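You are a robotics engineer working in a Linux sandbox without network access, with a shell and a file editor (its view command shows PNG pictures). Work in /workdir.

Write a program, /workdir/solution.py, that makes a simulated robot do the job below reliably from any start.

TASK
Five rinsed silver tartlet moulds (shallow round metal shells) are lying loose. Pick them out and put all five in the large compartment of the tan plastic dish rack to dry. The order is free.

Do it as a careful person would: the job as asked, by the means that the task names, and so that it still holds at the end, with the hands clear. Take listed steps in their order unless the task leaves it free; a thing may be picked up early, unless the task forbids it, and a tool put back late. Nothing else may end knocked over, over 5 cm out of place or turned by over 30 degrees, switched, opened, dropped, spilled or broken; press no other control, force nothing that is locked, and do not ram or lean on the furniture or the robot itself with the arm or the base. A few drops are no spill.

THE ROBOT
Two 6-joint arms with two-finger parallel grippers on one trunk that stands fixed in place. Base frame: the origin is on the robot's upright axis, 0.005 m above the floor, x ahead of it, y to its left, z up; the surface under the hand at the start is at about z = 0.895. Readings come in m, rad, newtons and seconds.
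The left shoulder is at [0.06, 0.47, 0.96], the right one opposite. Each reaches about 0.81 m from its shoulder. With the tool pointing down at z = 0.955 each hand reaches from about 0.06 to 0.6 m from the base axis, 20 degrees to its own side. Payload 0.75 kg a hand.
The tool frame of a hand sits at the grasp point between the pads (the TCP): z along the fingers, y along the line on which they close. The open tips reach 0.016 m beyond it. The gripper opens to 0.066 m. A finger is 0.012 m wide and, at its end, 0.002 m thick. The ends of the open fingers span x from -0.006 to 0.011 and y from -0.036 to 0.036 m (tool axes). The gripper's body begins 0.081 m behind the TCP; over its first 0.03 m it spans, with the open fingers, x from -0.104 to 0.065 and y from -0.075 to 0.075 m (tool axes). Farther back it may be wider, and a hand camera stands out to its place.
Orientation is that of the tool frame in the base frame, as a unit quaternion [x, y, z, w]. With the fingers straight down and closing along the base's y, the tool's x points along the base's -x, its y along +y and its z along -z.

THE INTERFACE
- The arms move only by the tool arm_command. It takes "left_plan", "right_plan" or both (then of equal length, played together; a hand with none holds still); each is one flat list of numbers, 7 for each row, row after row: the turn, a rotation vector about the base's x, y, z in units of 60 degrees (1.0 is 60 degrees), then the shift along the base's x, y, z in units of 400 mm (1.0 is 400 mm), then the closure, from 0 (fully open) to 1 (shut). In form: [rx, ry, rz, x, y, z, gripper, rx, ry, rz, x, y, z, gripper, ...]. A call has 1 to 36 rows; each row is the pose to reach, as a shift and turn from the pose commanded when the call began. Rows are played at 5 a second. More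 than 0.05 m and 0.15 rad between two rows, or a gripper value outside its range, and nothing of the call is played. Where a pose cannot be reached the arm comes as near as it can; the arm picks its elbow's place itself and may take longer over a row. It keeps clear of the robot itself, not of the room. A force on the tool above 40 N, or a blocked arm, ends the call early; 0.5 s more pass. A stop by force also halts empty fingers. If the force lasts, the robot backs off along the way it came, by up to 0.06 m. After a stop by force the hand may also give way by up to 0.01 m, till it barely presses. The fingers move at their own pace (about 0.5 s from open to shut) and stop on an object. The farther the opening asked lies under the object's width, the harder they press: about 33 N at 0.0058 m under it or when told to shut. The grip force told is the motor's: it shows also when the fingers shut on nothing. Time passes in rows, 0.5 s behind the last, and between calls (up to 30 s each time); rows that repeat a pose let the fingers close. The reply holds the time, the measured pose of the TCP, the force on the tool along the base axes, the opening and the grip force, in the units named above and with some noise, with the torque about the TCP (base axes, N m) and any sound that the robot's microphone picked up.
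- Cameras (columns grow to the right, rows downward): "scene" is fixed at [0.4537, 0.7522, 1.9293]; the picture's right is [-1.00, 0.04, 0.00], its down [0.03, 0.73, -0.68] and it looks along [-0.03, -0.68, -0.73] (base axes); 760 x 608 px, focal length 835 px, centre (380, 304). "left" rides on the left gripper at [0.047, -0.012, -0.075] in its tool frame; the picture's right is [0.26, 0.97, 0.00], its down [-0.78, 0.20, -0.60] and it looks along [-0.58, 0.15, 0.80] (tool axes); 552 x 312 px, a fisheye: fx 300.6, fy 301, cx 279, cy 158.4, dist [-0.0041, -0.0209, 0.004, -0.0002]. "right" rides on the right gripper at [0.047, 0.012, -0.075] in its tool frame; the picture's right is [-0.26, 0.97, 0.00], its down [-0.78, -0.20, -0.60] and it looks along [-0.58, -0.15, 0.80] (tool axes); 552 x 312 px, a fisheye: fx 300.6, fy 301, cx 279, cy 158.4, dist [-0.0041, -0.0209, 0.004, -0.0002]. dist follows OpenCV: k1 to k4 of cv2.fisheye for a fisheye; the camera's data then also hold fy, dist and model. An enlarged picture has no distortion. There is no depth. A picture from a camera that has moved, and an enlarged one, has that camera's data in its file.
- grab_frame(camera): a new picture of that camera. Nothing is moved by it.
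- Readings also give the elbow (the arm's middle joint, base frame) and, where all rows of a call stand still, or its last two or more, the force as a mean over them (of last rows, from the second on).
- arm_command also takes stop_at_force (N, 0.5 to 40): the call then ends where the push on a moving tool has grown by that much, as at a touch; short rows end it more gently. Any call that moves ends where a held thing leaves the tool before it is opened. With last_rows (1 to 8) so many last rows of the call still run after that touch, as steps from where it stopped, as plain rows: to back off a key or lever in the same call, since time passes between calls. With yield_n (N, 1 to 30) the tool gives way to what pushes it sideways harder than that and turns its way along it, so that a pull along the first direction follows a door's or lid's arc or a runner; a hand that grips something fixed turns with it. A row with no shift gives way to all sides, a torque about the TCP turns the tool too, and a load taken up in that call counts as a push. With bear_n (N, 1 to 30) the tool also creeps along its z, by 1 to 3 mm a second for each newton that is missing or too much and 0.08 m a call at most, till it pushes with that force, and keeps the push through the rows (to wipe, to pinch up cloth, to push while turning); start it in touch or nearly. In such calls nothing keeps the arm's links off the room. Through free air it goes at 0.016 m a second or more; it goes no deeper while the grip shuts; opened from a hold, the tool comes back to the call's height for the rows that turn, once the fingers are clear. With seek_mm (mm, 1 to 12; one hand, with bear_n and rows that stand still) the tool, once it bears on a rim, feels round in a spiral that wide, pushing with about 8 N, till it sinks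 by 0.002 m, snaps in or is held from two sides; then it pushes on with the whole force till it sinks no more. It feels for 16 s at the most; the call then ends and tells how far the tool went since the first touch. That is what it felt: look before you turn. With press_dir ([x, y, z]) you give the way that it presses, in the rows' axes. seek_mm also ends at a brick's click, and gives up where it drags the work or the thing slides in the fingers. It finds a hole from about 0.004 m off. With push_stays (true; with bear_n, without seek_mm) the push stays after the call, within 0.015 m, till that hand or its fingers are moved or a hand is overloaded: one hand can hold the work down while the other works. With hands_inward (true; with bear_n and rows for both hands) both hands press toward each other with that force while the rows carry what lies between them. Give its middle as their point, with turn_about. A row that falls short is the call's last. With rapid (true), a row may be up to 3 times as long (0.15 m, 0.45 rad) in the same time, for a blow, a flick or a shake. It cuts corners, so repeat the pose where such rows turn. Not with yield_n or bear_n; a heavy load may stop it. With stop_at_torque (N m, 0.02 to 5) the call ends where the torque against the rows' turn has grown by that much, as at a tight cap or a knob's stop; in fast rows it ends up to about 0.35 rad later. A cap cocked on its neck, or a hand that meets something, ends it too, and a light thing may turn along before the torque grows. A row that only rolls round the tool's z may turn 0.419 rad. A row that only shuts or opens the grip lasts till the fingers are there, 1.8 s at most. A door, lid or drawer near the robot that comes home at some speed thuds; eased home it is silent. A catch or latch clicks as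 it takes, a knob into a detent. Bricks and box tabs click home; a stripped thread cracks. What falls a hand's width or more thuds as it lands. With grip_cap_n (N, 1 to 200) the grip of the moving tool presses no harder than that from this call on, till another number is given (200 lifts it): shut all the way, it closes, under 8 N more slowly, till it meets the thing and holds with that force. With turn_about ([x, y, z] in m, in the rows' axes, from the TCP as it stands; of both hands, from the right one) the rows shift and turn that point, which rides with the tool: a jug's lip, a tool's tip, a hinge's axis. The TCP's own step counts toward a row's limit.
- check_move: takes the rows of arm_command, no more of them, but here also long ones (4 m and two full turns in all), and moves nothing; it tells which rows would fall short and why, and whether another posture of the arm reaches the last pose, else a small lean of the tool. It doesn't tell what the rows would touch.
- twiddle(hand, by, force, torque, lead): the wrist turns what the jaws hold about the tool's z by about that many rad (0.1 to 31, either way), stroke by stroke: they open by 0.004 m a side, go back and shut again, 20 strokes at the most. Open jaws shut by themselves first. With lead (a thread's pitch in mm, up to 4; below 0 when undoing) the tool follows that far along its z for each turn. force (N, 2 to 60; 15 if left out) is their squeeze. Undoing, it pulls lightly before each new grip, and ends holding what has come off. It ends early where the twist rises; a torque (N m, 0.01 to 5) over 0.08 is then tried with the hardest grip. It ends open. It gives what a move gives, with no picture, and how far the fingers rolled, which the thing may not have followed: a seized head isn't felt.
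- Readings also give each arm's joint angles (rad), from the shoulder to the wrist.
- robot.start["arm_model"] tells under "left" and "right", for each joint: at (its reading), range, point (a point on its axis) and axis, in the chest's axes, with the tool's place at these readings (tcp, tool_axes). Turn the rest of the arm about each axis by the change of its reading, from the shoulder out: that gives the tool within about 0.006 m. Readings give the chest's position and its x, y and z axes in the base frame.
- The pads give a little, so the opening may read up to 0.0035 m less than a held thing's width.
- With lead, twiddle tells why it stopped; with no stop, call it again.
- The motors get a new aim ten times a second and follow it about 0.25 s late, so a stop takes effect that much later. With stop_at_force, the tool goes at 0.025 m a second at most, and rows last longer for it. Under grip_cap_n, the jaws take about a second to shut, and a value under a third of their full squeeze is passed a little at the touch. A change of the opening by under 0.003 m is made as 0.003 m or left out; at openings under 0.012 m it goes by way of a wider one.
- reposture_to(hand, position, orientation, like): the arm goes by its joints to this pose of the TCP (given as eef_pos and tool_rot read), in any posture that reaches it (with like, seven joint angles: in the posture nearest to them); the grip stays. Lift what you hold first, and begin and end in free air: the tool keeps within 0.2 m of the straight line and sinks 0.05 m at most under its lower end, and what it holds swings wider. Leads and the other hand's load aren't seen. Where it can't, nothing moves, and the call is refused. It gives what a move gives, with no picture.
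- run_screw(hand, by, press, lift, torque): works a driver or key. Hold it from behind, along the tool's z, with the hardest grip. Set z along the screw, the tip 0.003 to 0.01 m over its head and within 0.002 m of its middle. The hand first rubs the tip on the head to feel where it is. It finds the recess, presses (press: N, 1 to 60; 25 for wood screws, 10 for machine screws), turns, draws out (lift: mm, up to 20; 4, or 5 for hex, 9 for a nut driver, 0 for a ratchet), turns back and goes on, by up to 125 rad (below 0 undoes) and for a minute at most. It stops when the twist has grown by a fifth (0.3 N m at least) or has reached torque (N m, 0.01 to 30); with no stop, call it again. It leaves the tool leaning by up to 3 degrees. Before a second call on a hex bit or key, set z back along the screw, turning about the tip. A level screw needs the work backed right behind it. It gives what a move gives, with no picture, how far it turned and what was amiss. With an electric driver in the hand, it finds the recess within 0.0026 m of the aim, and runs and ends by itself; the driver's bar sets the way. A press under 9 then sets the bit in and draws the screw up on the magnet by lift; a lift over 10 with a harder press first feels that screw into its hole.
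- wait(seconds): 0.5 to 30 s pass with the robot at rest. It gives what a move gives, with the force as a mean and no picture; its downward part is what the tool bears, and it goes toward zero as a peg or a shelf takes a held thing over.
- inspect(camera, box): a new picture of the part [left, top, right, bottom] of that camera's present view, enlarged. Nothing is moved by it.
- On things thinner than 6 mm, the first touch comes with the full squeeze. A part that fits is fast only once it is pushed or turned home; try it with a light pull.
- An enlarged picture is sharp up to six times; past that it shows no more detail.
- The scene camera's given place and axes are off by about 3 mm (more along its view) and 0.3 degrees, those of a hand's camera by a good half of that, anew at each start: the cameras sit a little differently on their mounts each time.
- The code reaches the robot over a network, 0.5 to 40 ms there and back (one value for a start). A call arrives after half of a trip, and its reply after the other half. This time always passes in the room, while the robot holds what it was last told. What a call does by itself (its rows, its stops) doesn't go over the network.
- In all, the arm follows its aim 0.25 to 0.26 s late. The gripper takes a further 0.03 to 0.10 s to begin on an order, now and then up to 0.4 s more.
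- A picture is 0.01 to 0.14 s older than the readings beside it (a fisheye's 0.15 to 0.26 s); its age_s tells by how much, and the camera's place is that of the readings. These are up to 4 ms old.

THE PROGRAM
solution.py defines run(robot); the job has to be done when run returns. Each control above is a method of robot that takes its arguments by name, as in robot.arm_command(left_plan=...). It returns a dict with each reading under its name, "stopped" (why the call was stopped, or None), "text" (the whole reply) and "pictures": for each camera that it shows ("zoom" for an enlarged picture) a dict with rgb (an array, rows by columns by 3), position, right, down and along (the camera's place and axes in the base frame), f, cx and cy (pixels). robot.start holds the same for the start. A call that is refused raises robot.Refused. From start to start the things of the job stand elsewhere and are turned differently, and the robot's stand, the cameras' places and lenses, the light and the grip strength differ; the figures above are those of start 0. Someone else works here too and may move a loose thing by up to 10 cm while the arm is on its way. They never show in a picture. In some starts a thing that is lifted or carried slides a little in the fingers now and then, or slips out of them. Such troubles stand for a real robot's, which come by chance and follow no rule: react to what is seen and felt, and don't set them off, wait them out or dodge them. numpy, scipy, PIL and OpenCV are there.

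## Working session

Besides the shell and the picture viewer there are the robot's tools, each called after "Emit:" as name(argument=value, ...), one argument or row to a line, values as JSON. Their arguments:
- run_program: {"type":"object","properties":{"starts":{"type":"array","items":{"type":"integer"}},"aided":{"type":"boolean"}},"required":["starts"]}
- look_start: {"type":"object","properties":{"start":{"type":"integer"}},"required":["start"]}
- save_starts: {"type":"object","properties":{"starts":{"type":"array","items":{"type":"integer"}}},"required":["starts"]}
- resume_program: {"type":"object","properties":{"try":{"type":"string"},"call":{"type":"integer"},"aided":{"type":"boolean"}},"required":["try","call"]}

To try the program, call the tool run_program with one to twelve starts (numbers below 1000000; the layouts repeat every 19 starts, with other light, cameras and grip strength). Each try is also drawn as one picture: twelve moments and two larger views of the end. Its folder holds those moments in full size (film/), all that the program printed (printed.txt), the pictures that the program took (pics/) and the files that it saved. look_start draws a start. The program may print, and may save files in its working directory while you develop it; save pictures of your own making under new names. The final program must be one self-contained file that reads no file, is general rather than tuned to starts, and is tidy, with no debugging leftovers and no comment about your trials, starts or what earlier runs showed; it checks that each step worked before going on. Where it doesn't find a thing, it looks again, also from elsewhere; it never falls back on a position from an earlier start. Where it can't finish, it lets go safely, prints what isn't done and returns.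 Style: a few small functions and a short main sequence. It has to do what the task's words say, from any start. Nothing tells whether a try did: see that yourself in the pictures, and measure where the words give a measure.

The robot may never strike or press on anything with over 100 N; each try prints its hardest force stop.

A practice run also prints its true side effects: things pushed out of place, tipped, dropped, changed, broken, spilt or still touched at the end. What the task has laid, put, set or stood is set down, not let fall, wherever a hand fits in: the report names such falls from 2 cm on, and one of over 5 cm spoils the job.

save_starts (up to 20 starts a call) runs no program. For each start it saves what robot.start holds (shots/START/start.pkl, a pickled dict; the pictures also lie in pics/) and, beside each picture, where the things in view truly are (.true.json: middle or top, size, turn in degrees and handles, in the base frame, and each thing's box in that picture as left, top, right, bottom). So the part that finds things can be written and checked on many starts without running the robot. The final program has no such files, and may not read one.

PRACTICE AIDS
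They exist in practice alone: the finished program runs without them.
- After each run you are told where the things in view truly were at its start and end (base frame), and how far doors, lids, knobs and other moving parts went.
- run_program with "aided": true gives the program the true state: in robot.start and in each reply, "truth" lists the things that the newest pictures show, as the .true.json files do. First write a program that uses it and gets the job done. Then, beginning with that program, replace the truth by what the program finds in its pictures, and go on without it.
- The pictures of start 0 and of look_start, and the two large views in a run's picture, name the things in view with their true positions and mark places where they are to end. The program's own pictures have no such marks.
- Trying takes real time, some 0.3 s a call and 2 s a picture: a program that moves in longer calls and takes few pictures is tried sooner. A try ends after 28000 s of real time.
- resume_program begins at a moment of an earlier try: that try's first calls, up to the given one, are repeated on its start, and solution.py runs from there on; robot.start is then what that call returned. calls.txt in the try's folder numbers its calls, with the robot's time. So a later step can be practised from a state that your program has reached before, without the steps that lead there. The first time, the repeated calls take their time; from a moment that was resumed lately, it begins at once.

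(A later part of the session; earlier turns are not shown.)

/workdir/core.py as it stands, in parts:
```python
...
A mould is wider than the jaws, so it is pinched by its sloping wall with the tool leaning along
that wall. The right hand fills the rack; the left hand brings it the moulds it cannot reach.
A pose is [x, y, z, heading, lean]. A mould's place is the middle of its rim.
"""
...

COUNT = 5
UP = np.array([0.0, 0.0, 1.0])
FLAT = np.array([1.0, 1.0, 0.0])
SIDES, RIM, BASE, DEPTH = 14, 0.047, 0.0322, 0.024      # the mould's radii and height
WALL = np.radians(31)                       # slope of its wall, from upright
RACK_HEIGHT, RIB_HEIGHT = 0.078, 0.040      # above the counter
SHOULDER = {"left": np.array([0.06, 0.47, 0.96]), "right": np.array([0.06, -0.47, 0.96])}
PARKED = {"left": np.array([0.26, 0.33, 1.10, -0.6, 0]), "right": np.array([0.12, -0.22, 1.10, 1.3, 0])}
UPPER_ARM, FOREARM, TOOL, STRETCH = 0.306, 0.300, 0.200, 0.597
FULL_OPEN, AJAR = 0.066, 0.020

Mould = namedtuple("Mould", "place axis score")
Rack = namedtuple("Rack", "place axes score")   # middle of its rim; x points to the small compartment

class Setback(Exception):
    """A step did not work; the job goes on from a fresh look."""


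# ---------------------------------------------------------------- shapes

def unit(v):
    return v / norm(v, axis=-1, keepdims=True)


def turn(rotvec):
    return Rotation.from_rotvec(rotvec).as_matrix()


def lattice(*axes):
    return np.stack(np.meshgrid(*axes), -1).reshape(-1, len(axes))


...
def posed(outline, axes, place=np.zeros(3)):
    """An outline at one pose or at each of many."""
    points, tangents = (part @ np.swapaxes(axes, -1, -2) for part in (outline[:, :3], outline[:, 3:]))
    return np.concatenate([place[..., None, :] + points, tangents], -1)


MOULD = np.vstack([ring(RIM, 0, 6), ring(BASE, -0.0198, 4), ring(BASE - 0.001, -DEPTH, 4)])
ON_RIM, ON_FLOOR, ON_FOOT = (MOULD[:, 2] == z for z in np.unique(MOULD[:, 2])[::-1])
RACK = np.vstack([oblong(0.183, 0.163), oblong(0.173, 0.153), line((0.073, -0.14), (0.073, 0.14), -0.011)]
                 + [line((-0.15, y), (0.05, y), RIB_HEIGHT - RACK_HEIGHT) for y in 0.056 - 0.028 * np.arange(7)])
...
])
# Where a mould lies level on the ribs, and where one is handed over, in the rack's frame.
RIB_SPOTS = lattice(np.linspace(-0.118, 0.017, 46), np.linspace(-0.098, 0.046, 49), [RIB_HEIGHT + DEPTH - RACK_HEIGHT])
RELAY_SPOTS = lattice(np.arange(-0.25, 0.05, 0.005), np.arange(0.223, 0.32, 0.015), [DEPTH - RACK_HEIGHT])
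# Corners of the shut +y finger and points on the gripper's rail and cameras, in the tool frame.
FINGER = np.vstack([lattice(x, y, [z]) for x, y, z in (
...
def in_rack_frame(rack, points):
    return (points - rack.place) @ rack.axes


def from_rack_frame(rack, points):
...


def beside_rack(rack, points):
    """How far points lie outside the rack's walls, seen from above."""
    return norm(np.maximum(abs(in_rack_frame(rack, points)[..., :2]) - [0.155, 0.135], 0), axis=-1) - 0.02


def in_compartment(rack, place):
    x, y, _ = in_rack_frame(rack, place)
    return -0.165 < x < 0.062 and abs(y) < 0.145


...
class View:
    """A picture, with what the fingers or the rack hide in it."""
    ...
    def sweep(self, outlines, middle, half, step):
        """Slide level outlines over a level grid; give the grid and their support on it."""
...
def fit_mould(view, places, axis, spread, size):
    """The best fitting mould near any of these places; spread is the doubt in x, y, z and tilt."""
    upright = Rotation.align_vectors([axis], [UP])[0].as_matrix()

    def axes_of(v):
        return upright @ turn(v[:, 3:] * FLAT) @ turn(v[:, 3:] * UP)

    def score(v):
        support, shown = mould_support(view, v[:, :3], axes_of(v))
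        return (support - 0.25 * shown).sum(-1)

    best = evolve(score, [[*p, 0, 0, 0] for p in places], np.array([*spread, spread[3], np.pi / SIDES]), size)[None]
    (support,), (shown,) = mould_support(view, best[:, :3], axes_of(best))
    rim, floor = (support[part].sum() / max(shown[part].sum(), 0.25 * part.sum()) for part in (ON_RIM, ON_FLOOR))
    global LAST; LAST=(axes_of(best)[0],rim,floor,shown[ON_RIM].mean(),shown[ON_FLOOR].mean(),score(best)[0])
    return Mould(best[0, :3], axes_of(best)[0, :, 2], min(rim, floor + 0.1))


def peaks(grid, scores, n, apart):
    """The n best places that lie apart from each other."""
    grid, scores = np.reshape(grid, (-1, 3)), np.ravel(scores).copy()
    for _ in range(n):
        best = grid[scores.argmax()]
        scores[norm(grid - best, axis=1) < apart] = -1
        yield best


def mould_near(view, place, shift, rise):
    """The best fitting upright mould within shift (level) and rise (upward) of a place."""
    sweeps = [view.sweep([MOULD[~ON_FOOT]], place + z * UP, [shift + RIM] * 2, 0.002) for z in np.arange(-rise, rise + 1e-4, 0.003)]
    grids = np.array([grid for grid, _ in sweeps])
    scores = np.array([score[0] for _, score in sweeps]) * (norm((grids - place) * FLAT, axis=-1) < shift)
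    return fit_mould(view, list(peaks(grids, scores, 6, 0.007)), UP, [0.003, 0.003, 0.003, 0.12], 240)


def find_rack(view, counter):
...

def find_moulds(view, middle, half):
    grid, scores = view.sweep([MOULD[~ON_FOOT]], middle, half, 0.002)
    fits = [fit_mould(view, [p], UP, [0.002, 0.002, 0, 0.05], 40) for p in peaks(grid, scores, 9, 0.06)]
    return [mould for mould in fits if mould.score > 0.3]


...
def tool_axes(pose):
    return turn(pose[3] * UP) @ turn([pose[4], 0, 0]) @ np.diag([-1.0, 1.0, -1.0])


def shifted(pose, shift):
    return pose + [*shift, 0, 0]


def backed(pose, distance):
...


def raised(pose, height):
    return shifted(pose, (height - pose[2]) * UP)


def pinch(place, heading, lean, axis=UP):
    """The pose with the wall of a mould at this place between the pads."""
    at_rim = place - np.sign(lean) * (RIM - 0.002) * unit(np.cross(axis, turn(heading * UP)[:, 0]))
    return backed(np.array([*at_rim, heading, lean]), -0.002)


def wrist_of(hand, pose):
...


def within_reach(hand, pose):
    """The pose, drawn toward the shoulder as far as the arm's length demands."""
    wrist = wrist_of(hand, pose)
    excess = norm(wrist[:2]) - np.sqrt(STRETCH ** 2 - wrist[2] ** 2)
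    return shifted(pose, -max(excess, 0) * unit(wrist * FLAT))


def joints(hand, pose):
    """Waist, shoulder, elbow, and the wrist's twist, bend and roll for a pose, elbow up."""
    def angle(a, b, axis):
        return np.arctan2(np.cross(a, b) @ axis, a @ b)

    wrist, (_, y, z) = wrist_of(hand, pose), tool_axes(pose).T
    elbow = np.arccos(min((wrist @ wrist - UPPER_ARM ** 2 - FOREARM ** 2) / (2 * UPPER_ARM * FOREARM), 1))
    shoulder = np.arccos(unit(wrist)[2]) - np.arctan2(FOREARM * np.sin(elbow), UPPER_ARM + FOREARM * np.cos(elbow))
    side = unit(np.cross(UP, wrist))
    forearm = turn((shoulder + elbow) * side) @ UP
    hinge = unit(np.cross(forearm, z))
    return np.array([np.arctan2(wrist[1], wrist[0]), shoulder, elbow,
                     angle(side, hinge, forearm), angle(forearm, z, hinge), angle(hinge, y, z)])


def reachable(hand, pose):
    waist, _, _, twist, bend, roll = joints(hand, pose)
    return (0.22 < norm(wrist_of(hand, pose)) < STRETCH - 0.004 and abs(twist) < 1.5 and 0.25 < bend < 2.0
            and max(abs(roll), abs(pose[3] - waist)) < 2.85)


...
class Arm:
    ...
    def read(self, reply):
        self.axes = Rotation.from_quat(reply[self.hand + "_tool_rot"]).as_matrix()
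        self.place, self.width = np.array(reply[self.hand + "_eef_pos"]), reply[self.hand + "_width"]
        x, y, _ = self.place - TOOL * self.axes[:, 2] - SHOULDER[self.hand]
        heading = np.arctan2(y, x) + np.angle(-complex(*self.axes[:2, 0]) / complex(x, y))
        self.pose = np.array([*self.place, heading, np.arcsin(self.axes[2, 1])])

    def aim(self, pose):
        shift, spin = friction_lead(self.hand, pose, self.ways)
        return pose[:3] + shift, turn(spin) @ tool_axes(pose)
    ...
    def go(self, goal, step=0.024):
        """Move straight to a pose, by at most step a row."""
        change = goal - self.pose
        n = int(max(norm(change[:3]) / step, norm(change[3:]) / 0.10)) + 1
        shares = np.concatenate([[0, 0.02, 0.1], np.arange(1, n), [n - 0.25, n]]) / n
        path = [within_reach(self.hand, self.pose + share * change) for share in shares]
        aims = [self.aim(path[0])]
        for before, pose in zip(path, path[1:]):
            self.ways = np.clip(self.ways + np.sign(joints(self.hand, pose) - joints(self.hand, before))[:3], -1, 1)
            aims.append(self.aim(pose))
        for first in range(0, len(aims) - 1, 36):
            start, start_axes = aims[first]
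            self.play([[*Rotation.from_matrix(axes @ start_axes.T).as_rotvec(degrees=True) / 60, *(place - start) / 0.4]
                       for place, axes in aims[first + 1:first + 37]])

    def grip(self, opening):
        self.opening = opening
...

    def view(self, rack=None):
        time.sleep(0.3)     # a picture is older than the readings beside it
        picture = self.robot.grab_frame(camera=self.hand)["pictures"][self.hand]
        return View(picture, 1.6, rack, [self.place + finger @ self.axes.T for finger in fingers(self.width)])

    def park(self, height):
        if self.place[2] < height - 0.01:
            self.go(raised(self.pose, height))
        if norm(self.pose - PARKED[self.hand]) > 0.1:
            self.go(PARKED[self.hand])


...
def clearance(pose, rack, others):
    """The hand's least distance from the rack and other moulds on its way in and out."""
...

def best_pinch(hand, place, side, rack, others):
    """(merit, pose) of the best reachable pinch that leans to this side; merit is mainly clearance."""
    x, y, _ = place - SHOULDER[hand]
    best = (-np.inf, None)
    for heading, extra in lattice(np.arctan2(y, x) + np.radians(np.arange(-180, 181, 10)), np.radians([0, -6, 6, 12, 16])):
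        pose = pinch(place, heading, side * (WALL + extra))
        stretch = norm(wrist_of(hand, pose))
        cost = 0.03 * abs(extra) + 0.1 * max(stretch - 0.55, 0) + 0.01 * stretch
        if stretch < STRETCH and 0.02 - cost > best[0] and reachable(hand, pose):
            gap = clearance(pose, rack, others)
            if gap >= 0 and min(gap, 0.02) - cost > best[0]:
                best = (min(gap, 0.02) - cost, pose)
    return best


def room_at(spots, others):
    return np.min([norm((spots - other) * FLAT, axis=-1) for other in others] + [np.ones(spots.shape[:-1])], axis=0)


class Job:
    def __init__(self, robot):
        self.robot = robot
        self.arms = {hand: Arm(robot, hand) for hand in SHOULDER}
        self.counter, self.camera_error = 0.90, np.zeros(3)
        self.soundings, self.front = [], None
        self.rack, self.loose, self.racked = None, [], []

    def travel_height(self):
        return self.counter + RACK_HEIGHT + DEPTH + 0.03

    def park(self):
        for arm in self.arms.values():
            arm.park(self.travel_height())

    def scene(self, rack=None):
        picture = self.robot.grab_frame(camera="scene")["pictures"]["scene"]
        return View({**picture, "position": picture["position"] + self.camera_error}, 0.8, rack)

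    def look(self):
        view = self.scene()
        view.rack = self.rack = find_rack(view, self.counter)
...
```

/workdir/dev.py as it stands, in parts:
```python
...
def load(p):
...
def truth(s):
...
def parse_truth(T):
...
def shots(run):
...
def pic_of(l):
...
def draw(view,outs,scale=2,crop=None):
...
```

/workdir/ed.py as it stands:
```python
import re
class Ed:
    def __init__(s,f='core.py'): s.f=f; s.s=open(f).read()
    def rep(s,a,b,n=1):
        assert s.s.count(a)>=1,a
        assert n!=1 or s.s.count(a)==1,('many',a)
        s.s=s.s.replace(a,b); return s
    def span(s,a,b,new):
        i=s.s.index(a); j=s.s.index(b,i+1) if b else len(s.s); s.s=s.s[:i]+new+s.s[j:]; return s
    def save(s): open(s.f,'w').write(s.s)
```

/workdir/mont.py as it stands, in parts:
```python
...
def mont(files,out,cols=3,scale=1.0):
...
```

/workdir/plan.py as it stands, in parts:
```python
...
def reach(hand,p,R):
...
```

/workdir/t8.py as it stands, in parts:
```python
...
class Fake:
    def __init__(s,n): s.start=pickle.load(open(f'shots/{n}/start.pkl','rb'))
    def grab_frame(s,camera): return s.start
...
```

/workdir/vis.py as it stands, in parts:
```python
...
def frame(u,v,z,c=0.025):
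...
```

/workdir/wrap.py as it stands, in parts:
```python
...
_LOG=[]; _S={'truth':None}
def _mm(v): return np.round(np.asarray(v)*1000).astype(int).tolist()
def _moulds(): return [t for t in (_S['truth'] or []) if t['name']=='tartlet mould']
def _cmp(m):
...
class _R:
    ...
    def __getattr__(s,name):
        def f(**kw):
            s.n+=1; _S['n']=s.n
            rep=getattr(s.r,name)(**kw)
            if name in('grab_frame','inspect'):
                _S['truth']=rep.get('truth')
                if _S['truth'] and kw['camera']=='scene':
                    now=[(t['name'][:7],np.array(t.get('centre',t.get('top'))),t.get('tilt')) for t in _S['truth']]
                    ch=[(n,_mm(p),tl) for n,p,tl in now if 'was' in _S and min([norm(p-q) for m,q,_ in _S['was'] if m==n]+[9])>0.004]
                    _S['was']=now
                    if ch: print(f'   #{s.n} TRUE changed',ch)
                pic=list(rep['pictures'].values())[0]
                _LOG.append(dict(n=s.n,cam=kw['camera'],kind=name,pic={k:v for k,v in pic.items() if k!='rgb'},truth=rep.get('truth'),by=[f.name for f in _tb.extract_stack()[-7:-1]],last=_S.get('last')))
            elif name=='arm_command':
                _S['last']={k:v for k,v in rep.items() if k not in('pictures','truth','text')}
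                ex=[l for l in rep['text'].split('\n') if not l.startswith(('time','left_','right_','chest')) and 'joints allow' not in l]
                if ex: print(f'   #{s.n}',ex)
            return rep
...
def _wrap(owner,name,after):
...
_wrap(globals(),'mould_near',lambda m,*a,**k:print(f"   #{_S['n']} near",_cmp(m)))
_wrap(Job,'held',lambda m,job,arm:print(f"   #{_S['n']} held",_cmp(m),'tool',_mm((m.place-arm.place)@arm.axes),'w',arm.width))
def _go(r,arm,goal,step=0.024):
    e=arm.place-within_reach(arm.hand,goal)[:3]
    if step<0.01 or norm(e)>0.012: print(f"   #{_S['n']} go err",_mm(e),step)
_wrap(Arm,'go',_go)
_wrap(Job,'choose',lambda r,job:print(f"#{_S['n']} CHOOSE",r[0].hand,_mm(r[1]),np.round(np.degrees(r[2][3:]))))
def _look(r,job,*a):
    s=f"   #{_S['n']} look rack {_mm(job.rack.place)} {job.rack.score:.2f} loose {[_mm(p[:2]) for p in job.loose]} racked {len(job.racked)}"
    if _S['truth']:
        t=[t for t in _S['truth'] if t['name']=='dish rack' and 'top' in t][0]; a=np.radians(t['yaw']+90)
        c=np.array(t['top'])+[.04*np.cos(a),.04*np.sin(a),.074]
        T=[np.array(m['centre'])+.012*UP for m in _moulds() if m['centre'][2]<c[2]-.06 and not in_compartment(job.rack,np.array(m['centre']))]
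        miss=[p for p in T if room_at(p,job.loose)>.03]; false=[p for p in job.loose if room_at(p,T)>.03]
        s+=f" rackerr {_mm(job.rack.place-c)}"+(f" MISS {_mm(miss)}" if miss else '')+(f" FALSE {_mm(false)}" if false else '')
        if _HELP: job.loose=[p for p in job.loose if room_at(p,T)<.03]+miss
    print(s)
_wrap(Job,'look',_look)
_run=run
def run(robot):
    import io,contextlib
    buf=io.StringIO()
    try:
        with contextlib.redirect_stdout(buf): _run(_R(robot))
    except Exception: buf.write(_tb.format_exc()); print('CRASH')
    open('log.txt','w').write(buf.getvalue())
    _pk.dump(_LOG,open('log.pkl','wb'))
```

Emit:
run_program(
  starts=[9],
  aided=true,
)

```text
start 9: the program ran to its end; ended at 56 s after 23 calls; force stops 0; side effects: none; picture: runs/008_start9/film.png
truly, at the start (base frame, m): tartlet mould middle [0.367, 0.167, 0.912], turned -88.0 degrees; dish rack top [0.517, -0.043, 0.904], turned -85.0 degrees; tartlet mould middle [0.403, 0.251, 0.912], turned -85.0 degrees; tartlet mould middle [0.461, 0.161, 0.912], turned -85.0 degrees; tartlet mould middle [0.508, 0.257, 0.912], turned -85.0 degrees; tartlet mould middle [0.648, 0.229, 0.912], turned 149.0 degrees; microwave door middle [0.587, -0.422, 1.04], turned to 0.0 degrees (shut 0.0, open 100.0); microwave power dial middle [0.578, -0.648, 1.095], turned to 180.0 degrees (shut 0.0, open 180.0); microwave timer dial middle [0.578, -0.648, 0.996], turned to 0.0 degrees (shut 0.0, open 300.0); chopping board middle [0.712, -0.463, 1.179], turned -83.0 degrees; cheese board middle [0.712, -0.463, 1.194], turned -88.0 degrees
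truly, at the end (base frame, m): tartlet mould middle [0.367, 0.167, 0.912], turned -88.0 degrees; dish rack top [0.517, -0.043, 0.904], turned -85.0 degrees; tartlet mould middle [0.403, 0.251, 0.912], turned -85.0 degrees; tartlet mould middle [0.461, 0.161, 0.912], turned -85.0 degrees; tartlet mould middle [0.508, 0.257, 0.912], turned -85.0 degrees; tartlet mould middle [0.648, 0.229, 0.912], turned 149.0 degrees; dish rack middle [0.557, -0.04, 0.939], turned -85.0 degrees; scouring pad middle [0.664, 0.065, 0.961], turned -85.0 degrees; dishwasher power button middle [0.302, 0.08, 0.719], slid to -0.0 (shut 0.0, open 0.003); steel beaker middle [0.676, -0.05, 0.956], turned -85.0 degrees
truly, parts that move: microwave door turns from 0 (shut) to 100 (open) degrees: 0 at the start, 0 to 0 on the way, 0 at the end; microwave power dial turns from 0 (shut) to 180 (open) degrees: 180 at the start, 180 to 180 on the way, 180 at the end; microwave timer dial turns from 0 (shut) to 300 (open) degrees: 0 at the start, 0 to 0 on the way, 0 at the end; dishwasher power button slides from 0 (shut) to 3 (open) mm: -0 at the start, -0 to -0 on the way, -0 at the end; quick wash button slides from 0 (shut) to 3 (open) mm: -0 at the start, -0 to -0 on the way, -0 at the end; dishwasher start button slides from 0 (shut) to 3 (open) mm: -0 at the start, -0 to -0 on the way, -0 at the end
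init 0.5 1.1 0.024: (0.31,1.29)F19
out 0.85 0.4 0.024: (0.66,0.59)F35
in 0.5 1.1 0.024: (0.31,1.28)F25
out 0.85 0.4 0.008: (0.68,0.56)F35
in 0.5 1.1 0.008: (0.30,1.29)F25
out 0.85 0.4 0.003: (0.65,0.60)F36
in 0.5 1.1 0.003: (0.31,1.29)F25
o 0.6 0.9 0.008: (0.41,1.08)F25
o 0.65 0.8 0.008: (0.46,0.99)F28
o 0.7 0.7 0.008: (0.51,0.89)F30
o 0.75 0.6 0.008: (0.56,0.79)F32
o 0.8 0.5 0.008: (0.60,0.70)F34
o 0.85 0.4 0.008: (0.66,0.58)F36
i 0.8 0.5 0.008: (0.63,0.64)F39
i 0.75 0.6 0.008: (0.56,0.78)F37
i 0.7 0.7 0.008: (0.50,0.90)F33
i 0.65 0.8 0.008: (0.46,0.99)F31
i 0.6 0.9 0.008: (0.41,1.09)F29
o 0.7 0.7 0.008: (0.52,0.88)F31
elbow up 0.695 0.5 0.012: (0.50,0.69)F34
sh down 0.8 0.505 0.012: (0.60,0.70)F18
sh up 0.7 0.5 0.012: (0.52,0.67)F12
elbow down 0.705 0.6 0.012: (0.51,0.80)F22
```

```bash
cd /workdir && cat >> dev.py <<'EOF'
def true_rack(l,L):
    from core import Rack,turn,UP
    for k in sorted(L,key=lambda k:abs(k['n']-l['n']+.5)):
        r=[t for t in k['truth'] if t['name']=='dish rack' and 'top' in t]
        if r:
            r=parse_truth(r)[1]; return Rack(r[:3],turn(r[3]*UP),1)
EOF
cat > t9.py <<'EOF'
from dev import *; import core; from core import *; from mont import mont
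ims=[]
for run,ks in (('runs/007_start1',(0,1,2,3,4)),('runs/007_start7',(1,))):
    L=shots(run); H=[l for l in L if l['cam']=='right' and 'held' in l['by']][1::2]
    for k in ks:
        l=H[k]; v=View(pic_of(l),1.6); r=true_rack(l,L)
        ims.append(draw(v,[(posed(RACK[::2],r.axes,r.place),(255,0,0))],1))
mont(ims,'pics/v.png',3)
EOF
python t9.py
```

```text
(no output)
```

View /workdir/pics/v.png

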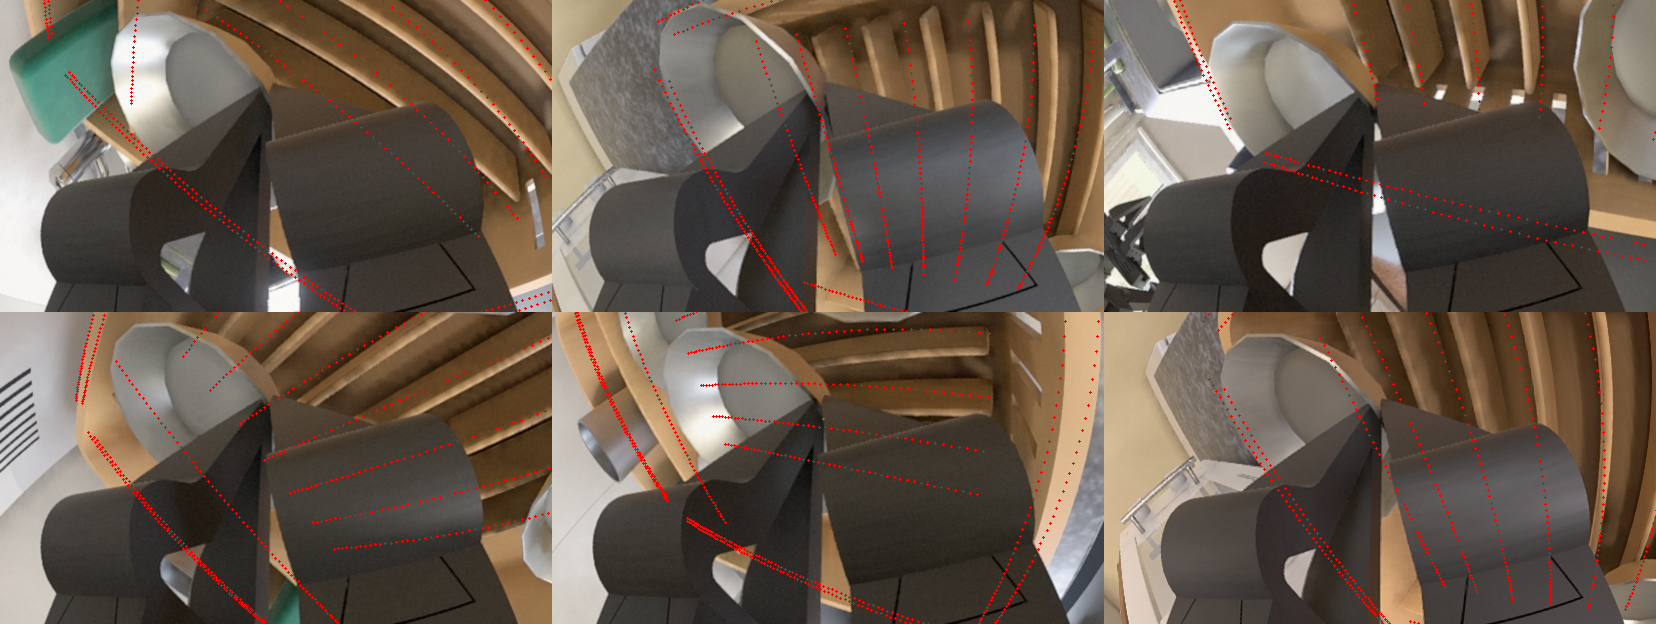

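```bash
cd /workdir && python - <<'EOF'
from dev import *; from core import *; from mont import mont
ims=[]
for run,ns in (('runs/007_start1',(103,106,108,111)),('runs/007_start4',(43,46,48,51))):
    L=shots(run)
    for l in L:
        if l['n'] in ns:
            r=true_rack(l,L)
            print(l['n'],l['cam'],l['last']['time_s'],l['last']['left_eef_pos'],[(np.round(in_rack_frame(r,np.array(t['centre']))[:2]*1000).astype(int).tolist(),t['yaw']) for t in l['truth'] if t['name']=='tartlet mould' and t['centre'][2]<.94])
            if l['cam']!='scene': ims.append(l['file'])
mont(ims,'pics/v.png',4,.7)
EOF
```

```text
103 scene 238.5 [0.2594, 0.33, 1.1001] [([-22, 301], -89.0), ([127, 310], -158.0)]
106 left 248.1 [0.398, 0.2579, 0.9929] [([-22, 301], -89.0), ([127, 310], -158.0)]
108 left 252.3 [0.4251, 0.2356, 0.9523] [([-76, 230], -90.0), ([127, 310], -158.0)]
111 scene 261.0 [0.2605, 0.3332, 1.1002] [([-76, 230], -90.0), ([127, 310], -158.0)]
43 scene 99.2 [0.261, 0.3315, 1.1022] [([-116, 353], -89.0), ([-68, 251], -91.0), ([-14, 343], -92.0), ([111, 241], -9.0)]
46 left 109.5 [0.3564, 0.2036, 0.9743] [([-116, 353], -89.0), ([-128, 226], -91.0), ([-14, 343], -92.0), ([111, 241], -9.0)]
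48 left 113.3 [0.3854, 0.1952, 0.9864] [([-116, 353], -89.0), ([-128, 226], -91.0), ([-14, 343], -92.0), ([111, 241], -9.0)]
51 scene 121.9 [0.2587, 0.3291, 1.1013] [([-116, 353], -89.0), ([-128, 226], -91.0), ([-14, 343], -92.0), ([111, 241], -9.0)]
```

View /workdir/pics/v.png

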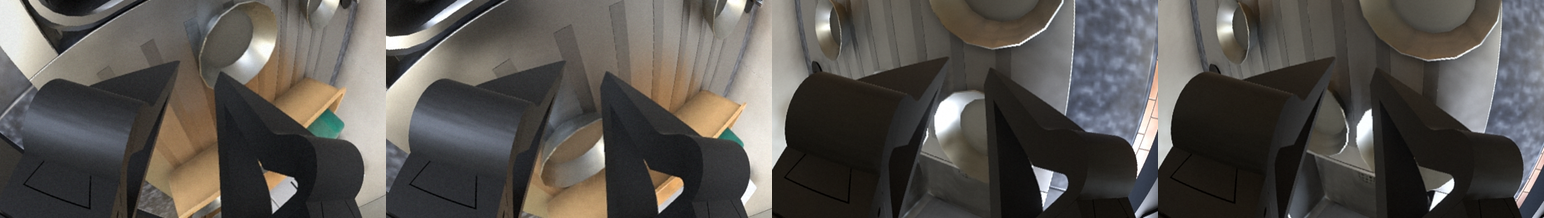

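```bash
cd /workdir && cp core.py core_relay.py && cat > e2.py <<'EOF'
from ed import Ed
e=Ed()
e.rep('''The right hand fills the rack; the left hand brings it the moulds it cannot reach.''','''A hand that cannot reach the mould's spot in the rack passes it to the other hand.''')
e.rep('''UPPER_ARM, FOREARM, TOOL, STRETCH = 0.306, 0.300, 0.200, 0.597
''','''UPPER_ARM, FOREARM, TOOL = 0.306, 0.300, 0.200
EASY_STRETCH, FULL_STRETCH = 0.572, 0.595   # shoulder to wrist; a straight arm's friction reads as a large force
''')
e.rep('''COUNT = 5
''','''COUNT = 5
COUNTER = 0.90                              # a first guess at its height; the hand cameras correct it
''')
e.span('# Where a mould lies level','# Corners of the shut','''# Where a mould lies level on the ribs, in the rack's frame.
RIB_SPOTS = lattice(np.linspace(0.017, -0.118, 46), np.linspace(0.046, -0.098, 49), [RIB_HEIGHT + DEPTH - RACK_HEIGHT])
''')
e.span('def beside_rack','def in_compartment','''def beside_rack(rack, points):
    """How far points lie outside the rack's walls, seen from above, and which way."""
    local = in_rack_frame(rack, points)
    out = (local - np.clip(local, [-0.155, -0.135, -1], [0.155, 0.135, 1])) @ rack.axes.T + 1e-9
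    return norm(out, axis=-1) - 0.025, unit(out)


''')
e.span('def in_compartment','# ------','''def in_compartment(rack, points):
    return (abs(in_rack_frame(rack, points)[..., :2] - [-0.05, 0]) < [0.105, 0.135]).all(-1)


def room_at(points, others):
    """The level distance from each point to the nearest of the others."""
    return np.min([norm((points - other) * FLAT, axis=-1) for other in others] + [np.ones(points.shape[:-1])], axis=0)


''')
e.rep('''min(rim, floor + 0.1))''','''min(rim, floor + 0.1) if shown[ON_FLOOR].mean() > 0.25 else rim)''')
e.span('def peaks','def mould_near','''def peaks(grid, scores, n, apart):
    """The n best places that lie apart from each other, each with its score."""
    grid, scores = np.reshape(grid, (-1, 3)), np.ravel(scores).copy()
    for _ in range(n):
        best = grid[scores.argmax()]
        yield best, scores.max()
        scores[norm(grid - best, axis=1) < apart] = -1


''')
e.rep('list(peaks(grids, scores, 6, 0.007))','[p for p, _ in peaks(grids, scores, 6, 0.007)]')
e.span('def find_moulds','# ------','''def find_moulds(view, on_ribs):
    """What may be upright moulds, either on the ribs or on the counter round the rack, best first."""
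    middle, half = ([-0.05, 0, RIB_HEIGHT], (0.2, 0.22)) if on_ribs else ([0, 0.1, 0], (0.38, 0.45))
    middle = from_rack_frame(view.rack, middle + (DEPTH - RACK_HEIGHT) * UP)
    grid, scores = view.sweep([MOULD[~ON_FOOT]], middle, half, 0.002)
    scores *= in_compartment(view.rack, grid) if on_ribs else beside_rack(view.rack, grid)[0] > 0.03
    fits = [(fit_mould(view, [place], UP, [0.002, 0.002, 0, 0.05], 40), score)
            for place, score in peaks(grid, scores, 9, 0.06) if score > FAINT]
    return [mould._replace(score=score) for mould, score in fits if mould.score > 0.33]


''')
e.rep('''FULL_OPEN, AJAR = 0.066, 0.020
''','''FULL_OPEN, AJAR, SHUT = 0.066, 0.020, 0.0
FAINT, CLEAR = 0.28, 0.48                   # scores of an outline that may be there, and of one that is
''')
e.span('def raised','def pinch','''def raised(pose, height):
    return shifted(pose, max(height - pose[2], 0) * UP)


''')
e.span('def within_reach','def joints','''def within_reach(hand, pose, stretch=EASY_STRETCH):
    """The pose, drawn level toward the shoulder till the arm is stretched no farther than this."""
    wrist = wrist_of(hand, pose)
    excess = norm(wrist[:2]) - np.sqrt(stretch ** 2 - wrist[2] ** 2)
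    return shifted(pose, -max(excess, 0) * unit(wrist * FLAT))


''')
e.rep('< STRETCH - 0.004 and','< FULL_STRETCH and')
e.rep('''        path = [within_reach(self.hand, self.pose + share * change) for share in shares]
''','''        stretch = np.clip(max(norm(wrist_of(self.hand, p)) for p in (self.pose, goal)), EASY_STRETCH, FULL_STRETCH)
        path = [within_reach(self.hand, self.pose + share * change, stretch) for share in shares]
''')
e.span('    def park(self, height):','# ------','''    def travel(self, pose, height):
        self.go(within_reach(self.hand, raised(pose, height)))

    def park(self):
        """Draw the empty hand out of whatever it is in, and out of the scene camera's way."""
        parked = PARKED[self.hand]
        if self.opening == SHUT:
            self.grip(AJAR)
        if norm(self.pose - parked) > 0.1:
            self.travel(backed(self.pose, 0.03), 0)
            self.travel(self.pose, parked[2] - 0.05)
            self.go(parked)

    def held(self):
        """The mould in the fingers, or None."""
        if self.opening != SHUT:
            return None
        side = np.sign(self.pose[4])
        places = [0, side * RIM * np.cos(WALL), RIM * np.sin(WALL)] + lattice([-0.008, 0, 0.008], [0], [-0.002, 0.006])
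        axis = self.axes @ [0, side * np.sin(WALL), -np.cos(WALL)]
        mould = fit_mould(self.view(), self.place + places @ self.axes.T, axis, [0.004, 0.004, 0.004, 0.15], 240)
        return mould if mould.score > CLEAR or self.width > 0.001 else None


''')
e.rep('''        picture = self.robot.grab_frame(camera=self.hand)["pictures"][self.hand]
        return View(picture, 1.6''','''        reply = self.robot.grab_frame(camera=self.hand)
        self.read(reply)
        return View(reply["pictures"][self.hand], 1.6''')
e.span('def best_pinch',None,'''def best_pinch(hand, place, side, rack, others):
    """The best pinch that leans to this side, and its merit: mainly its clearance, less a cost for stretching."""
    x, y, _ = place - SHOULDER[hand]
    best = Choice(-np.inf, None)
    for heading, extra in lattice(np.arctan2(y, x) + np.radians(np.arange(-180, 181, 10)), np.radians([0, -6, 6, 12, 16])):
        pose = pinch(place, heading, side * (WALL + extra))
        stretch = norm(wrist_of(hand, raised(pose, rack.place[2] + DEPTH)))
        cost = 0.03 * abs(extra) + 12 * max(stretch - 0.55, 0) ** 2 + 0.01 * stretch
        if 0.02 - cost > best.merit and reachable(hand, pose):
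            gap = clearance(pose, rack, others)
            if gap >= 0 and min(gap, 0.02) - cost > best.merit:
                best = Choice(min(gap, 0.02) - cost, pose)
    return best


def passing_pinch(hand, place, side):
    """The pinch on the hand's own side of a mould, which leaves the far side free for the other hand."""
    own = np.sign(SHOULDER[hand][1])
    return pinch(place, own * (0.35 - np.pi * (side == own)), side * WALL)


def roomiest_spot(rack, racked):
    """The spot farthest from the moulds in the rack; where it is tight, as high as their rims demand."""
    spots = from_rack_frame(rack, RIB_SPOTS)
    room = room_at(spots, racked)
    best = np.argmax(room - np.maximum(room_at(spots, SHOULDER.values()) - 0.72, 0) * 10)
    return spots[best] + np.clip((2 * RIM - 0.002 - room[best]) / np.tan(WALL), 0, DEPTH) * UP


# ---------------------------------------------------------------- the job

class Job:
    def __init__(self, robot):
        self.robot = robot
        self.arms = {hand: Arm(robot, hand) for hand in SHOULDER}
        self.offset, self.offsets = np.zeros(3), []     # from where the scene camera sees to where the hands find
        self.rack = None
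        self.stowed = []        # the moulds in the compartment, in the rack's frame
        self.misses = []        # places where a hand has reached in vain

    def racked(self):
        return [from_rack_frame(self.rack, place) for place in self.stowed]

    def note_racked(self, place):
        local = in_rack_frame(self.rack, place)
        self.stowed = [other for other in self.stowed if norm(other - local) > 0.04] + [local]

    def travel_height(self):
        return self.rack.place[2] + DEPTH + 0.03

    def scene(self):
        """A new view of the scene camera; the rack is found anew in it."""
        self.offset, before = np.median(self.offsets or [self.offset], axis=0), self.offset
        picture = self.robot.grab_frame(camera="scene")["pictures"]["scene"]
        view = View({**picture, "position": picture["position"] + self.offset}, 0.8)
        rack = find_rack(view, COUNTER + self.offset[2])
        if rack.score < CLEAR and self.rack is None:
            raise Setback("the rack is not in sight")
        view.rack = self.rack = rack if rack.score > CLEAR else self.rack._replace(place=self.rack.place + self.offset - before)
        return view

    def take_stock(self, view):
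        """Note the moulds that a view shows in the compartment; give the likeliest loose ones."""
        for mould in find_moulds(view, on_ribs=True):
            if mould.score > CLEAR:
                self.note_racked(mould.place)
        loose = [m._replace(score=m.score - 0.15 * sum(norm(m.place - miss) < 0.025 for miss in self.misses))
                 for m in find_moulds(view, on_ribs=False)]
        loose.sort(key=lambda mould: -mould.score)
        missing = COUNT - len(self.stowed)
        return [mould for i, mould in enumerate(loose) if mould.score > (FAINT if i < missing else 0.6)]

    def ways_to_put(self):
        """The next spot in the rack, and the best pinch there for each hand and side."""
        spot = roomiest_spot(self.rack, self.racked())
        return spot, {(hand, side): best_pinch(hand, spot, side, self.rack, self.racked())
                      for hand in self.arms for side in (1, -1)}

    def choose(self, loose):
        """The arm, the place and the pinch for the loose mould that is easiest to bring into the rack."""
        _, puts = self.ways_to_put()
        plans = []
        for mould in loose:
            others = [other.place for other in loose if other is not mould]
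            for hand, side in puts:
                merit, pose = best_pinch(hand, mould.place, side, self.rack, others)
                merit += best_put(puts, hand, side)[0] + 0.2 * min(mould.score, CLEAR)
                plans.append((merit, self.arms[hand], mould.place, pose))
        merit, *plan = max(plans, key=lambda plan: plan[0])
        if merit == -np.inf:
            self.misses += [mould.place for mould in loose]
            raise Setback("no loose mould is within reach")
        return plan

    def grasp(self, arm, place, pose):
        """Close in on a mould by the hand's camera and pinch its wall; give the place where it was found."""
        arm.opening = AJAR
        arm.travel(backed(pose, 0.06), self.travel_height())
        for back, shift, rise in ((0.06, 0.035, 0.024), (0.03, 0.012, 0.009)):
            arm.go(backed(pose, back), 0.012)
            mould = mould_near(arm.view(self.rack), place, shift, rise)
            if mould.score < CLEAR:
                raise Setback(f"the {arm.hand} hand does not find the mould")
            place, pose = mould.place, pinch(mould.place, *pose[3:], mould.axis)
        arm.go(pose, 0.008)
        arm.grip(SHUT)
        if arm.width < 0.001:
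            arm.grip(AJAR)
            raise Setback(f"the {arm.hand} hand shut on nothing")
        return place

    def pick(self, arm, place, pose):
        self.misses.append(place)
        found = self.grasp(arm, place, pose)
        self.misses.pop()
        self.offsets.append(self.offset + found - place)
        gap, outward = beside_rack(self.rack, place)
        arm.go(shifted(arm.pose, 0.035 * UP + np.clip(RIM + 0.022 - gap, 0, 0.022) * outward), 0.008)
        arm.travel(arm.pose, self.travel_height())

    def carry(self, arm, pose):
        """Bring the held mould over a pose, round what stands in the small compartment."""
        behind = in_rack_frame(self.rack, arm.place)[0] + 0.03
        if behind > 0 and not in_compartment(self.rack, arm.place):
            arm.travel(shifted(arm.pose, -behind * self.rack.axes[:, 0]), self.travel_height())
        arm.travel(pose, self.travel_height())

    def pass_over(self, giver, taker, side):
        place = from_rack_frame(self.rack, np.array([-0.13, np.clip(-self.rack.place[1], -0.05, 0.28), DEPTH + 0.03]))
        self.carry(giver, passing_pinch(giver.hand, place, np.sign(giver.pose[4])))
        mould = giver.held()
        if mould is None:
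            raise Setback("the mould has slipped out")
        self.grasp(taker, mould.place, passing_pinch(taker.hand, mould.place, side))
        giver.park()

    def put(self, arm, spot, pose):
        local = in_rack_frame(self.rack, spot)
        self.carry(arm, pose)
        arm.travel(pose, self.travel_height() - 0.015)
        view, mould = self.scene(), arm.held()
        if mould is None:
            raise Setback("the mould has slipped out")
        if norm(from_rack_frame(self.rack, local) - spot) > 0.02:
            raise Setback("the rack has been moved")
        spot, error = from_rack_frame(self.rack, local), reading_error(view, mould)
        sag = BASE * norm(mould.axis[:2]) + DEPTH * (mould.axis[2] - 1)
        pose = shifted(arm.pose, spot + error + sag * UP - mould.place)
        arm.go(shifted(pose, 0.03 * UP), 0.012)
        arm.go(pose, 0.008)
        arm.grip(AJAR)
        arm.go(backed(arm.pose, 0.035), 0.008)
        mould = mould_near(arm.view(self.rack), spot + error, 0.02, 0.012)
        if mould.score < CLEAR:
            raise Setback("the mould is not seen where it was set down")
        self.note_racked(mould.place - error)

    def deliver(self, arm):
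        """Put the held mould into the rack, or pass it to the hand that is better placed for that."""
        self.scene()
        if arm.place[2] < self.travel_height() - 0.015:
            arm.travel(arm.pose, self.travel_height())
        spot, puts = self.ways_to_put()
        merit, hand, side = best_put(puts, arm.hand, np.sign(arm.pose[4]))
        if merit == -np.inf:
            raise Setback("no hand reaches the free spot in the rack")
        if hand == arm.hand:
            self.put(arm, spot, puts[hand, side].pose)
        else:
            self.pass_over(arm, self.arms[hand], side)

    def step(self):
        """Do whatever comes next; tell whether the job is done."""
        holder = next((arm for arm in self.arms.values() if arm.held()), None)
        for arm in self.arms.values():
            if arm is not holder:
                arm.park()
        if holder:
            self.deliver(holder)
            return False
        loose = self.take_stock(self.scene())
        if loose:
            self.pick(*self.choose(loose))
        return not loose


def best_put(puts, holder, side):
    """(merit, hand, side) of the best way to put down a held mould; passing it over has a cost."""
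    return max((put.merit - 0.008 * (hand != holder), hand, lean) for (hand, lean), put in puts.items()
               if hand != holder or lean == side)


def reading_error(view, mould):
    """How far the arm's readings put a held mould beside the line on which the scene camera sees it."""
    seen = fit_mould(view, mould.place + lattice(*[[-0.012, 0, 0.012]] * 2, [0]), mould.axis, [0.006, 0.006, 0, 0.05], 180)
    error, sight = mould.place - seen.place, unit(seen.place - view.eye)
    return (error - error @ sight * sight) * (seen.score > 0.38)


def run(robot):
    job = Job(robot)
    for _ in range(30):
        try:
            if job.step():
                break
        except (Setback, robot.Refused) as setback:
            print(setback)
''')
e.rep('''

class Setback''','''Choice = namedtuple("Choice", "merit pose")


class Setback''')
e.save()
w=Ed('wrap.py')
w.span("                if _S['truth'] and kw","                pic=list","""                if _S['truth'] and kw['camera']=='scene':
                    now=[(t['name'][:4],np.array(t.get('centre',t.get('top'))),t.get('tilt')) for t in _S['truth'] if t['name']=='tartlet mould' or (t['name']=='dish rack' and 'top' in t)]
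                    ch=[(n,_mm(p),tl) for n,p,tl in now if 'was' in _S and p[2]<.985 and min([norm(p-q) for m,q,_ in _S['was'] if m==n]+[9])>0.003]
                    _S['was']=_S.get('was',[])+now
                    if ch: print(f'   #{s.n} TRUE changed',ch)
                for t in _S['truth'] or []:
                    if t['name']=='dish rack' and 'top' in t: _S['rack']=t
""")
w.rep("'chest'))","'chest','stops so far'))")
w.span("_wrap(Job,'held'","def _go","""_wrap(Arm,'held',lambda m,arm:print(f"   #{_S['n']} held",_cmp(m),'tool',_mm((m.place-arm.place)@arm.axes),'w',arm.width) if m else None)
_wrap(globals(),'reading_error',lambda e,v,m:print(f"   #{_S['n']} reading_error",_mm(e),np.round(LAST[1:5],2)))
_wrap(Job,'scene',lambda v,job:_LOG[-1].update(rack=tuple(job.rack),offset=job.offset))
def _fr(r,view,counter):
    s=f"   #{_S['n']} rack {_mm(r.place)} {r.score:.2f}"
    if 'rack' in _S:
        t=_S['rack']; a=np.radians(t['yaw']+90); s+=f" err {_mm(r.place-np.array(t['top'])-[.04*np.cos(a),.04*np.sin(a),.074])}"
    print(s)
_wrap(globals(),'find_rack',_fr)
def _pre(owner,name,before):
    g=getattr(owner,name)
    def f(*a,**k): before(*a,**k); return g(*a,**k)
    setattr(owner,name,f)
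_pre(Job,'put',lambda job,arm,spot,pose:print(f"#{_S['n']} PUT",arm.hand,_mm(in_rack_frame(job.rack,spot)),np.round(np.degrees(pose[3:]))))
_pre(Job,'pass_over',lambda job,a,b,side:print(f"#{_S['n']} PASS",a.hand,side))
""")
w.rep("within_reach(arm.hand,goal)[:3]","goal[:3]").rep("if step<0.01 or norm(e)>0.012","if norm(e)>(0.005 if step<0.01 else 0.012)")
w.span("def _look","_run=run","""def _stock(loose,job,view):
    s=f"   #{_S['n']} stock loose {[(*_mm(m.place[:2]),round(float(m.score),2)) for m in loose]} stowed {[_mm(p[:2]) for p in job.stowed]}"
    if _S['truth']:
        T=[np.array(m['centre'])+.012*UP for m in _moulds() if not in_compartment(job.rack,np.array(m['centre']))]; P=[m.place for m in loose]
        miss=[p for p in T if room_at(p,P)>.03]; false=[p for p in P if room_at(p,T)>.03]
        s+=(f" MISS {_mm(miss)}" if miss else '')+(f" FALSE {_mm(false)}" if false else '')
    print(s)
_wrap(Job,'take_stock',_stock)
""")
w.rep("""                if ex: print""","""                _S['F']=max(_S.get('F',0),*(norm(rep[h+'_ft_force']) for h in('left','right')))
                if ex: print""")
w.rep("    open('log.txt'","    buf.write(f\"maxF {_S.get('F',0):.0f}\\n\")\n    open('log.txt'")
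w.save()
EOF
python e2.py && cat > t4.py <<'EOF'
from dev import *; import core; from core import *
import time,sys
class Fake:
    def __init__(s,n): s.start=pickle.load(open(f'shots/{n}/start.pkl','rb'))
    def grab_frame(s,camera): return s.start
for s in range(19):
    M,rack=truth(s); job=Job(Fake(s)); job.rack=Rack(rack[:3],turn(rack[3]*UP),1); loose=[Mould(m,UP,1) for m in M]; seq=''; t=time.time()
    f=lambda h,p,o:f'{h[0]}{np.degrees(p[4]):.0f}/{min(clearance(p,job.rack,o)*1000,20):.0f}'.replace('/20','')+(f'!{norm(wrist_of(h,p))*1000:.0f}' if norm(wrist_of(h,p))>.56 else '')
    try:
      while loose:
        arm,place,pose=job.choose(loose); loose=[m for m in loose if m.place is not place]
        spot,puts=job.ways_to_put(); me,h,side=best_put(puts,arm.hand,np.sign(pose[4]))
        seq+=' '+f(arm.hand,pose,[m.place for m in loose])+'>'+f(h,puts[h,side].pose,job.racked())
        job.note_racked(spot)
    except Setback as e: seq+=' FAIL'
    H=from_rack_frame(job.rack, np.array([-0.13, np.clip(-job.rack.place[1], -0.05, 0.28), DEPTH + 0.03]))
    print(s,seq,[int(reachable(h,backed(passing_pinch(h,H,sd),b))) for h in SHOULDER for sd in (1,-1) for b in (0,.06)].count(0),round(time.time()-t) if s==0 else '')
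EOF
python t4.py; python -c "
import pickle; s=pickle.load(open('shots/0/start.pkl','rb')); print(list(s))"
```

```text
0  r-37>r-31 l31>r-25!561 l31>r-31 l31>r25/18 l43>r31/7 0 3
1  l31>r31 l31>r25 l31>r25 l31>r-31 l31>r-31/5 0 
2  l31>r31 l31>r25 l31>r31/13 l31>r31 l31>r31/5 0 
3  r-31>r-31 l31>r31 l31>r25/19 l31>r-31 l31>r31/5 0 
4  l31>r31 l31>r25/19 l31>r31 l31>r-31 l-31>r31/8 0 
5  l31>r31 l31>r25 l31>r-31 l31>r31 l-31>r31/8 0 
6  l31>r43 FAIL 0 
7  r31>r31 r-31>r-31 r-31>r-31 r-31>r-31 r-31>r-31/7 4 
8  r-37>r-31 l31>r25 l31>r31 l31>r-31 l31>r31/8 0 
9  l31>r43 l31>l47/12!589 l31>r31/12 l31>r31/13 l31>r-31/7 0 
10  r-31>r-31 l31>r25/17 l31>r25/17 l31>r31/14 l-47>r31/9 0 
11  r-31>r-31 r31>r31 r-31>r-31 r-37>r-31 r-43>r-31/6 0 
12  r-31>r-31 l31>r25/18 l31>r31/17 l31>r-25/17 l-31>r-31/10 0 
13  r-31>r-31 l31>r25 l31>r25/19 l31>r-31 l47>r31/6 0 
14  l31>r31 l31>r25/19 l31>r31 l-31>r-31 l31>r-31/6 0 
15  r-31>r-37 l31>r25/11 l31>r31/12 l31>r31/13 l47!564>r31/5 0 
16  r-31>r-31 r-43>r-31 l31>r-31 l31>r31 l47>r-31/8 0 
17  r-31>r-31 l31>r31 l31>r31 l31>r-31 l-43>r31/5 0 
18  l31>r31 l31>r25/14 l31>r31/13 l31>r31 l31>r-31/9 0 
['stopped', 'text', 'time_s', 'left_eef_pos', 'left_tool_rot', 'left_ft_force', 'left_wrist_torque', 'left_width', 'left_gripper_force', 'left_joint angles', 'left_elbow', 'right_eef_pos', 'right_tool_rot', 'right_ft_force', 'right_wrist_torque', 'right_width', 'right_gripper_force', 'right_joint angles', 'right_elbow', 'chest position', 'chest axes', 'pictures', 'arm_model']
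```

```bash
cd /workdir && cat > e3.py <<'EOF'
from ed import Ed
e=Ed()
e.rep('[x, y, z, heading, lean].','[x, y, z, heading, lean, pitch].')
e.rep('-0.6, 0])','-0.6, 0, 0])').rep('1.3, 0])','1.3, 0, 0])')
e.rep('''    return turn(pose[3] * UP) @ turn([pose[4], 0, 0]) @ np.diag([-1.0, 1.0, -1.0])''','''    return Rotation.from_euler("ZXY", pose[3:]).as_matrix() * [-1, 1, -1]''')
e.rep('[*shift, 0, 0]','[*shift, 0, 0, 0]')
e.rep('def pinch(place, heading, lean, axis=UP)','def pinch(place, heading, lean, pitch=0, axis=UP)').rep('[*at_rim, heading, lean]','[*at_rim, heading, lean, pitch]')
e.span('''        x, y, _ = self.place - TOOL''','''    def aim''','''        x, y, _ = self.place - TOOL * self.axes[:, 2] - SHOULDER[self.hand]
        waist = np.arctan2(y, x)
        heading, lean, pitch = Rotation.from_matrix(turn(-waist * UP) @ self.axes * [-1, 1, -1]).as_euler("ZXY")
        self.pose = np.array([*self.place, waist + heading, lean, pitch])

''')
e.span('def best_pinch','def passing_pinch','''def best_pinch(hand, place, side, rack, others, pitches=(0,)):
    """The best pinch that leans to this side; its merit is its clearance, less costs for tilt and stretch."""
    x, y, _ = place - SHOULDER[hand]
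    options = []
    for swing, extra, pitch in np.radians(lattice(np.arange(-180, 181, 10), [0, -6, 6, 12, 16], pitches)):
        pose = pinch(place, np.arctan2(y, x) + swing, side * (WALL + extra), pitch)
        stretch = norm(wrist_of(hand, raised(pose, rack.place[2] + DEPTH)))
        options.append(Choice(-0.03 * np.hypot(extra, pitch) - 12 * max(stretch - 0.55, 0) ** 2 - 0.01 * stretch, pose))
    best = Choice(-np.inf, None)
    for merit, pose in sorted(options, key=lambda option: -option.merit):
        if merit + AMPLE > best.merit and reachable(hand, pose):
            gap = min(clearance(pose, rack, others), AMPLE)
            if gap >= 0 and merit + gap > best.merit:
                best = Choice(merit + gap, pose)
    return best


''')
e.rep('''FAINT, CLEAR =''','''AMPLE = 0.02                                # clearance beyond which more is no better
FAINT, CLEAR =''')
e.rep('self.rack, self.racked())\n                      for','self.rack, self.racked(), (0, -6, 6, -12, 12))\n                      for')
e.save()
t=Ed('t4.py'); t.rep("{np.degrees(p[4]):.0f}/","{np.degrees(p[4]):.0f}p{np.degrees(p[5]):.0f}/").rep(".replace('/20','')",".replace('/20','').replace('p0','')").save()
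EOF
python e3.py && python t4.py
```

```text
0  r-37>r-31 l31>r25p6/17 l31>r-31 l31>r25/18 l43>r31/7 0 8
1  l31>r31 l31>r25p6/18 l31>r31p-6 l31>r-31 l31>r-31/5 0 
2  l31>r31 l31>r25 l31>r31/13 l31>r31 l31>r31/5 0 
3  r-31>r-31 l31>r31 l31>r31p-6 l31>r-31 l31>r31/5 0 
4  l31>r31 l31>r25/19 l31>r31 l31>r-31 l-31>r31/8 0 
5  l31>r31 l31>r25 l31>r-31 l31>r31 l-31>r31/8 0 
6  l31>r43 l31>r25p12/3!578 l-31>r31/13 l31>r-31/11 l-47!570>r-31/7 0 
7  r31>r31 r-31>r-31 r-31>r-31 r-31>r-31 r-31>r-31/7 4 
8  r-37>r-31 l31>r25 l31>r31 l31>r-31 l31>r31/8 0 
9  l31>r43 l-31>l-47p-6/7!577 l31>r31/12 l31>r31/13 l31>r-31/7 0 
10  r31>r31 l31>r25p6 l31>r25/17 l31>r31p6 l-47>r31/9 0 
11  r-31>r-31 r31>r31 r-31>r-31 r-37>r-31 r-43>r-31/6 0 
12  r-31>r-31 l31>r25/18 l31>r31/17 l31>r-25/17 l-31>r-31/10 0 
13  r-31>r-31 l31>r25 l31>r-31p6 l31>r-31 l-47>r31/6 0 
14  l31>r31 l31>r25/19 l31>r31 l-31>r-31 l31>r-31/6 0 
15  r-31>r-37 l31>r25p6/17!562 l31>r31p6/18 l31>r31/13 l47!564>r31/5 0 
16  r-31>r-31 r-43>r-31 l31>r-31 l31>r31 l47>r-31/8 0 
17  r-31>r-31 l31>r31 l31>r31 l31>r-31 l-43>r31/5 0 
18  l31>r31 l31>r25p6/18 l31>r31/13 l31>r31 l31>r-31/9 0 
```

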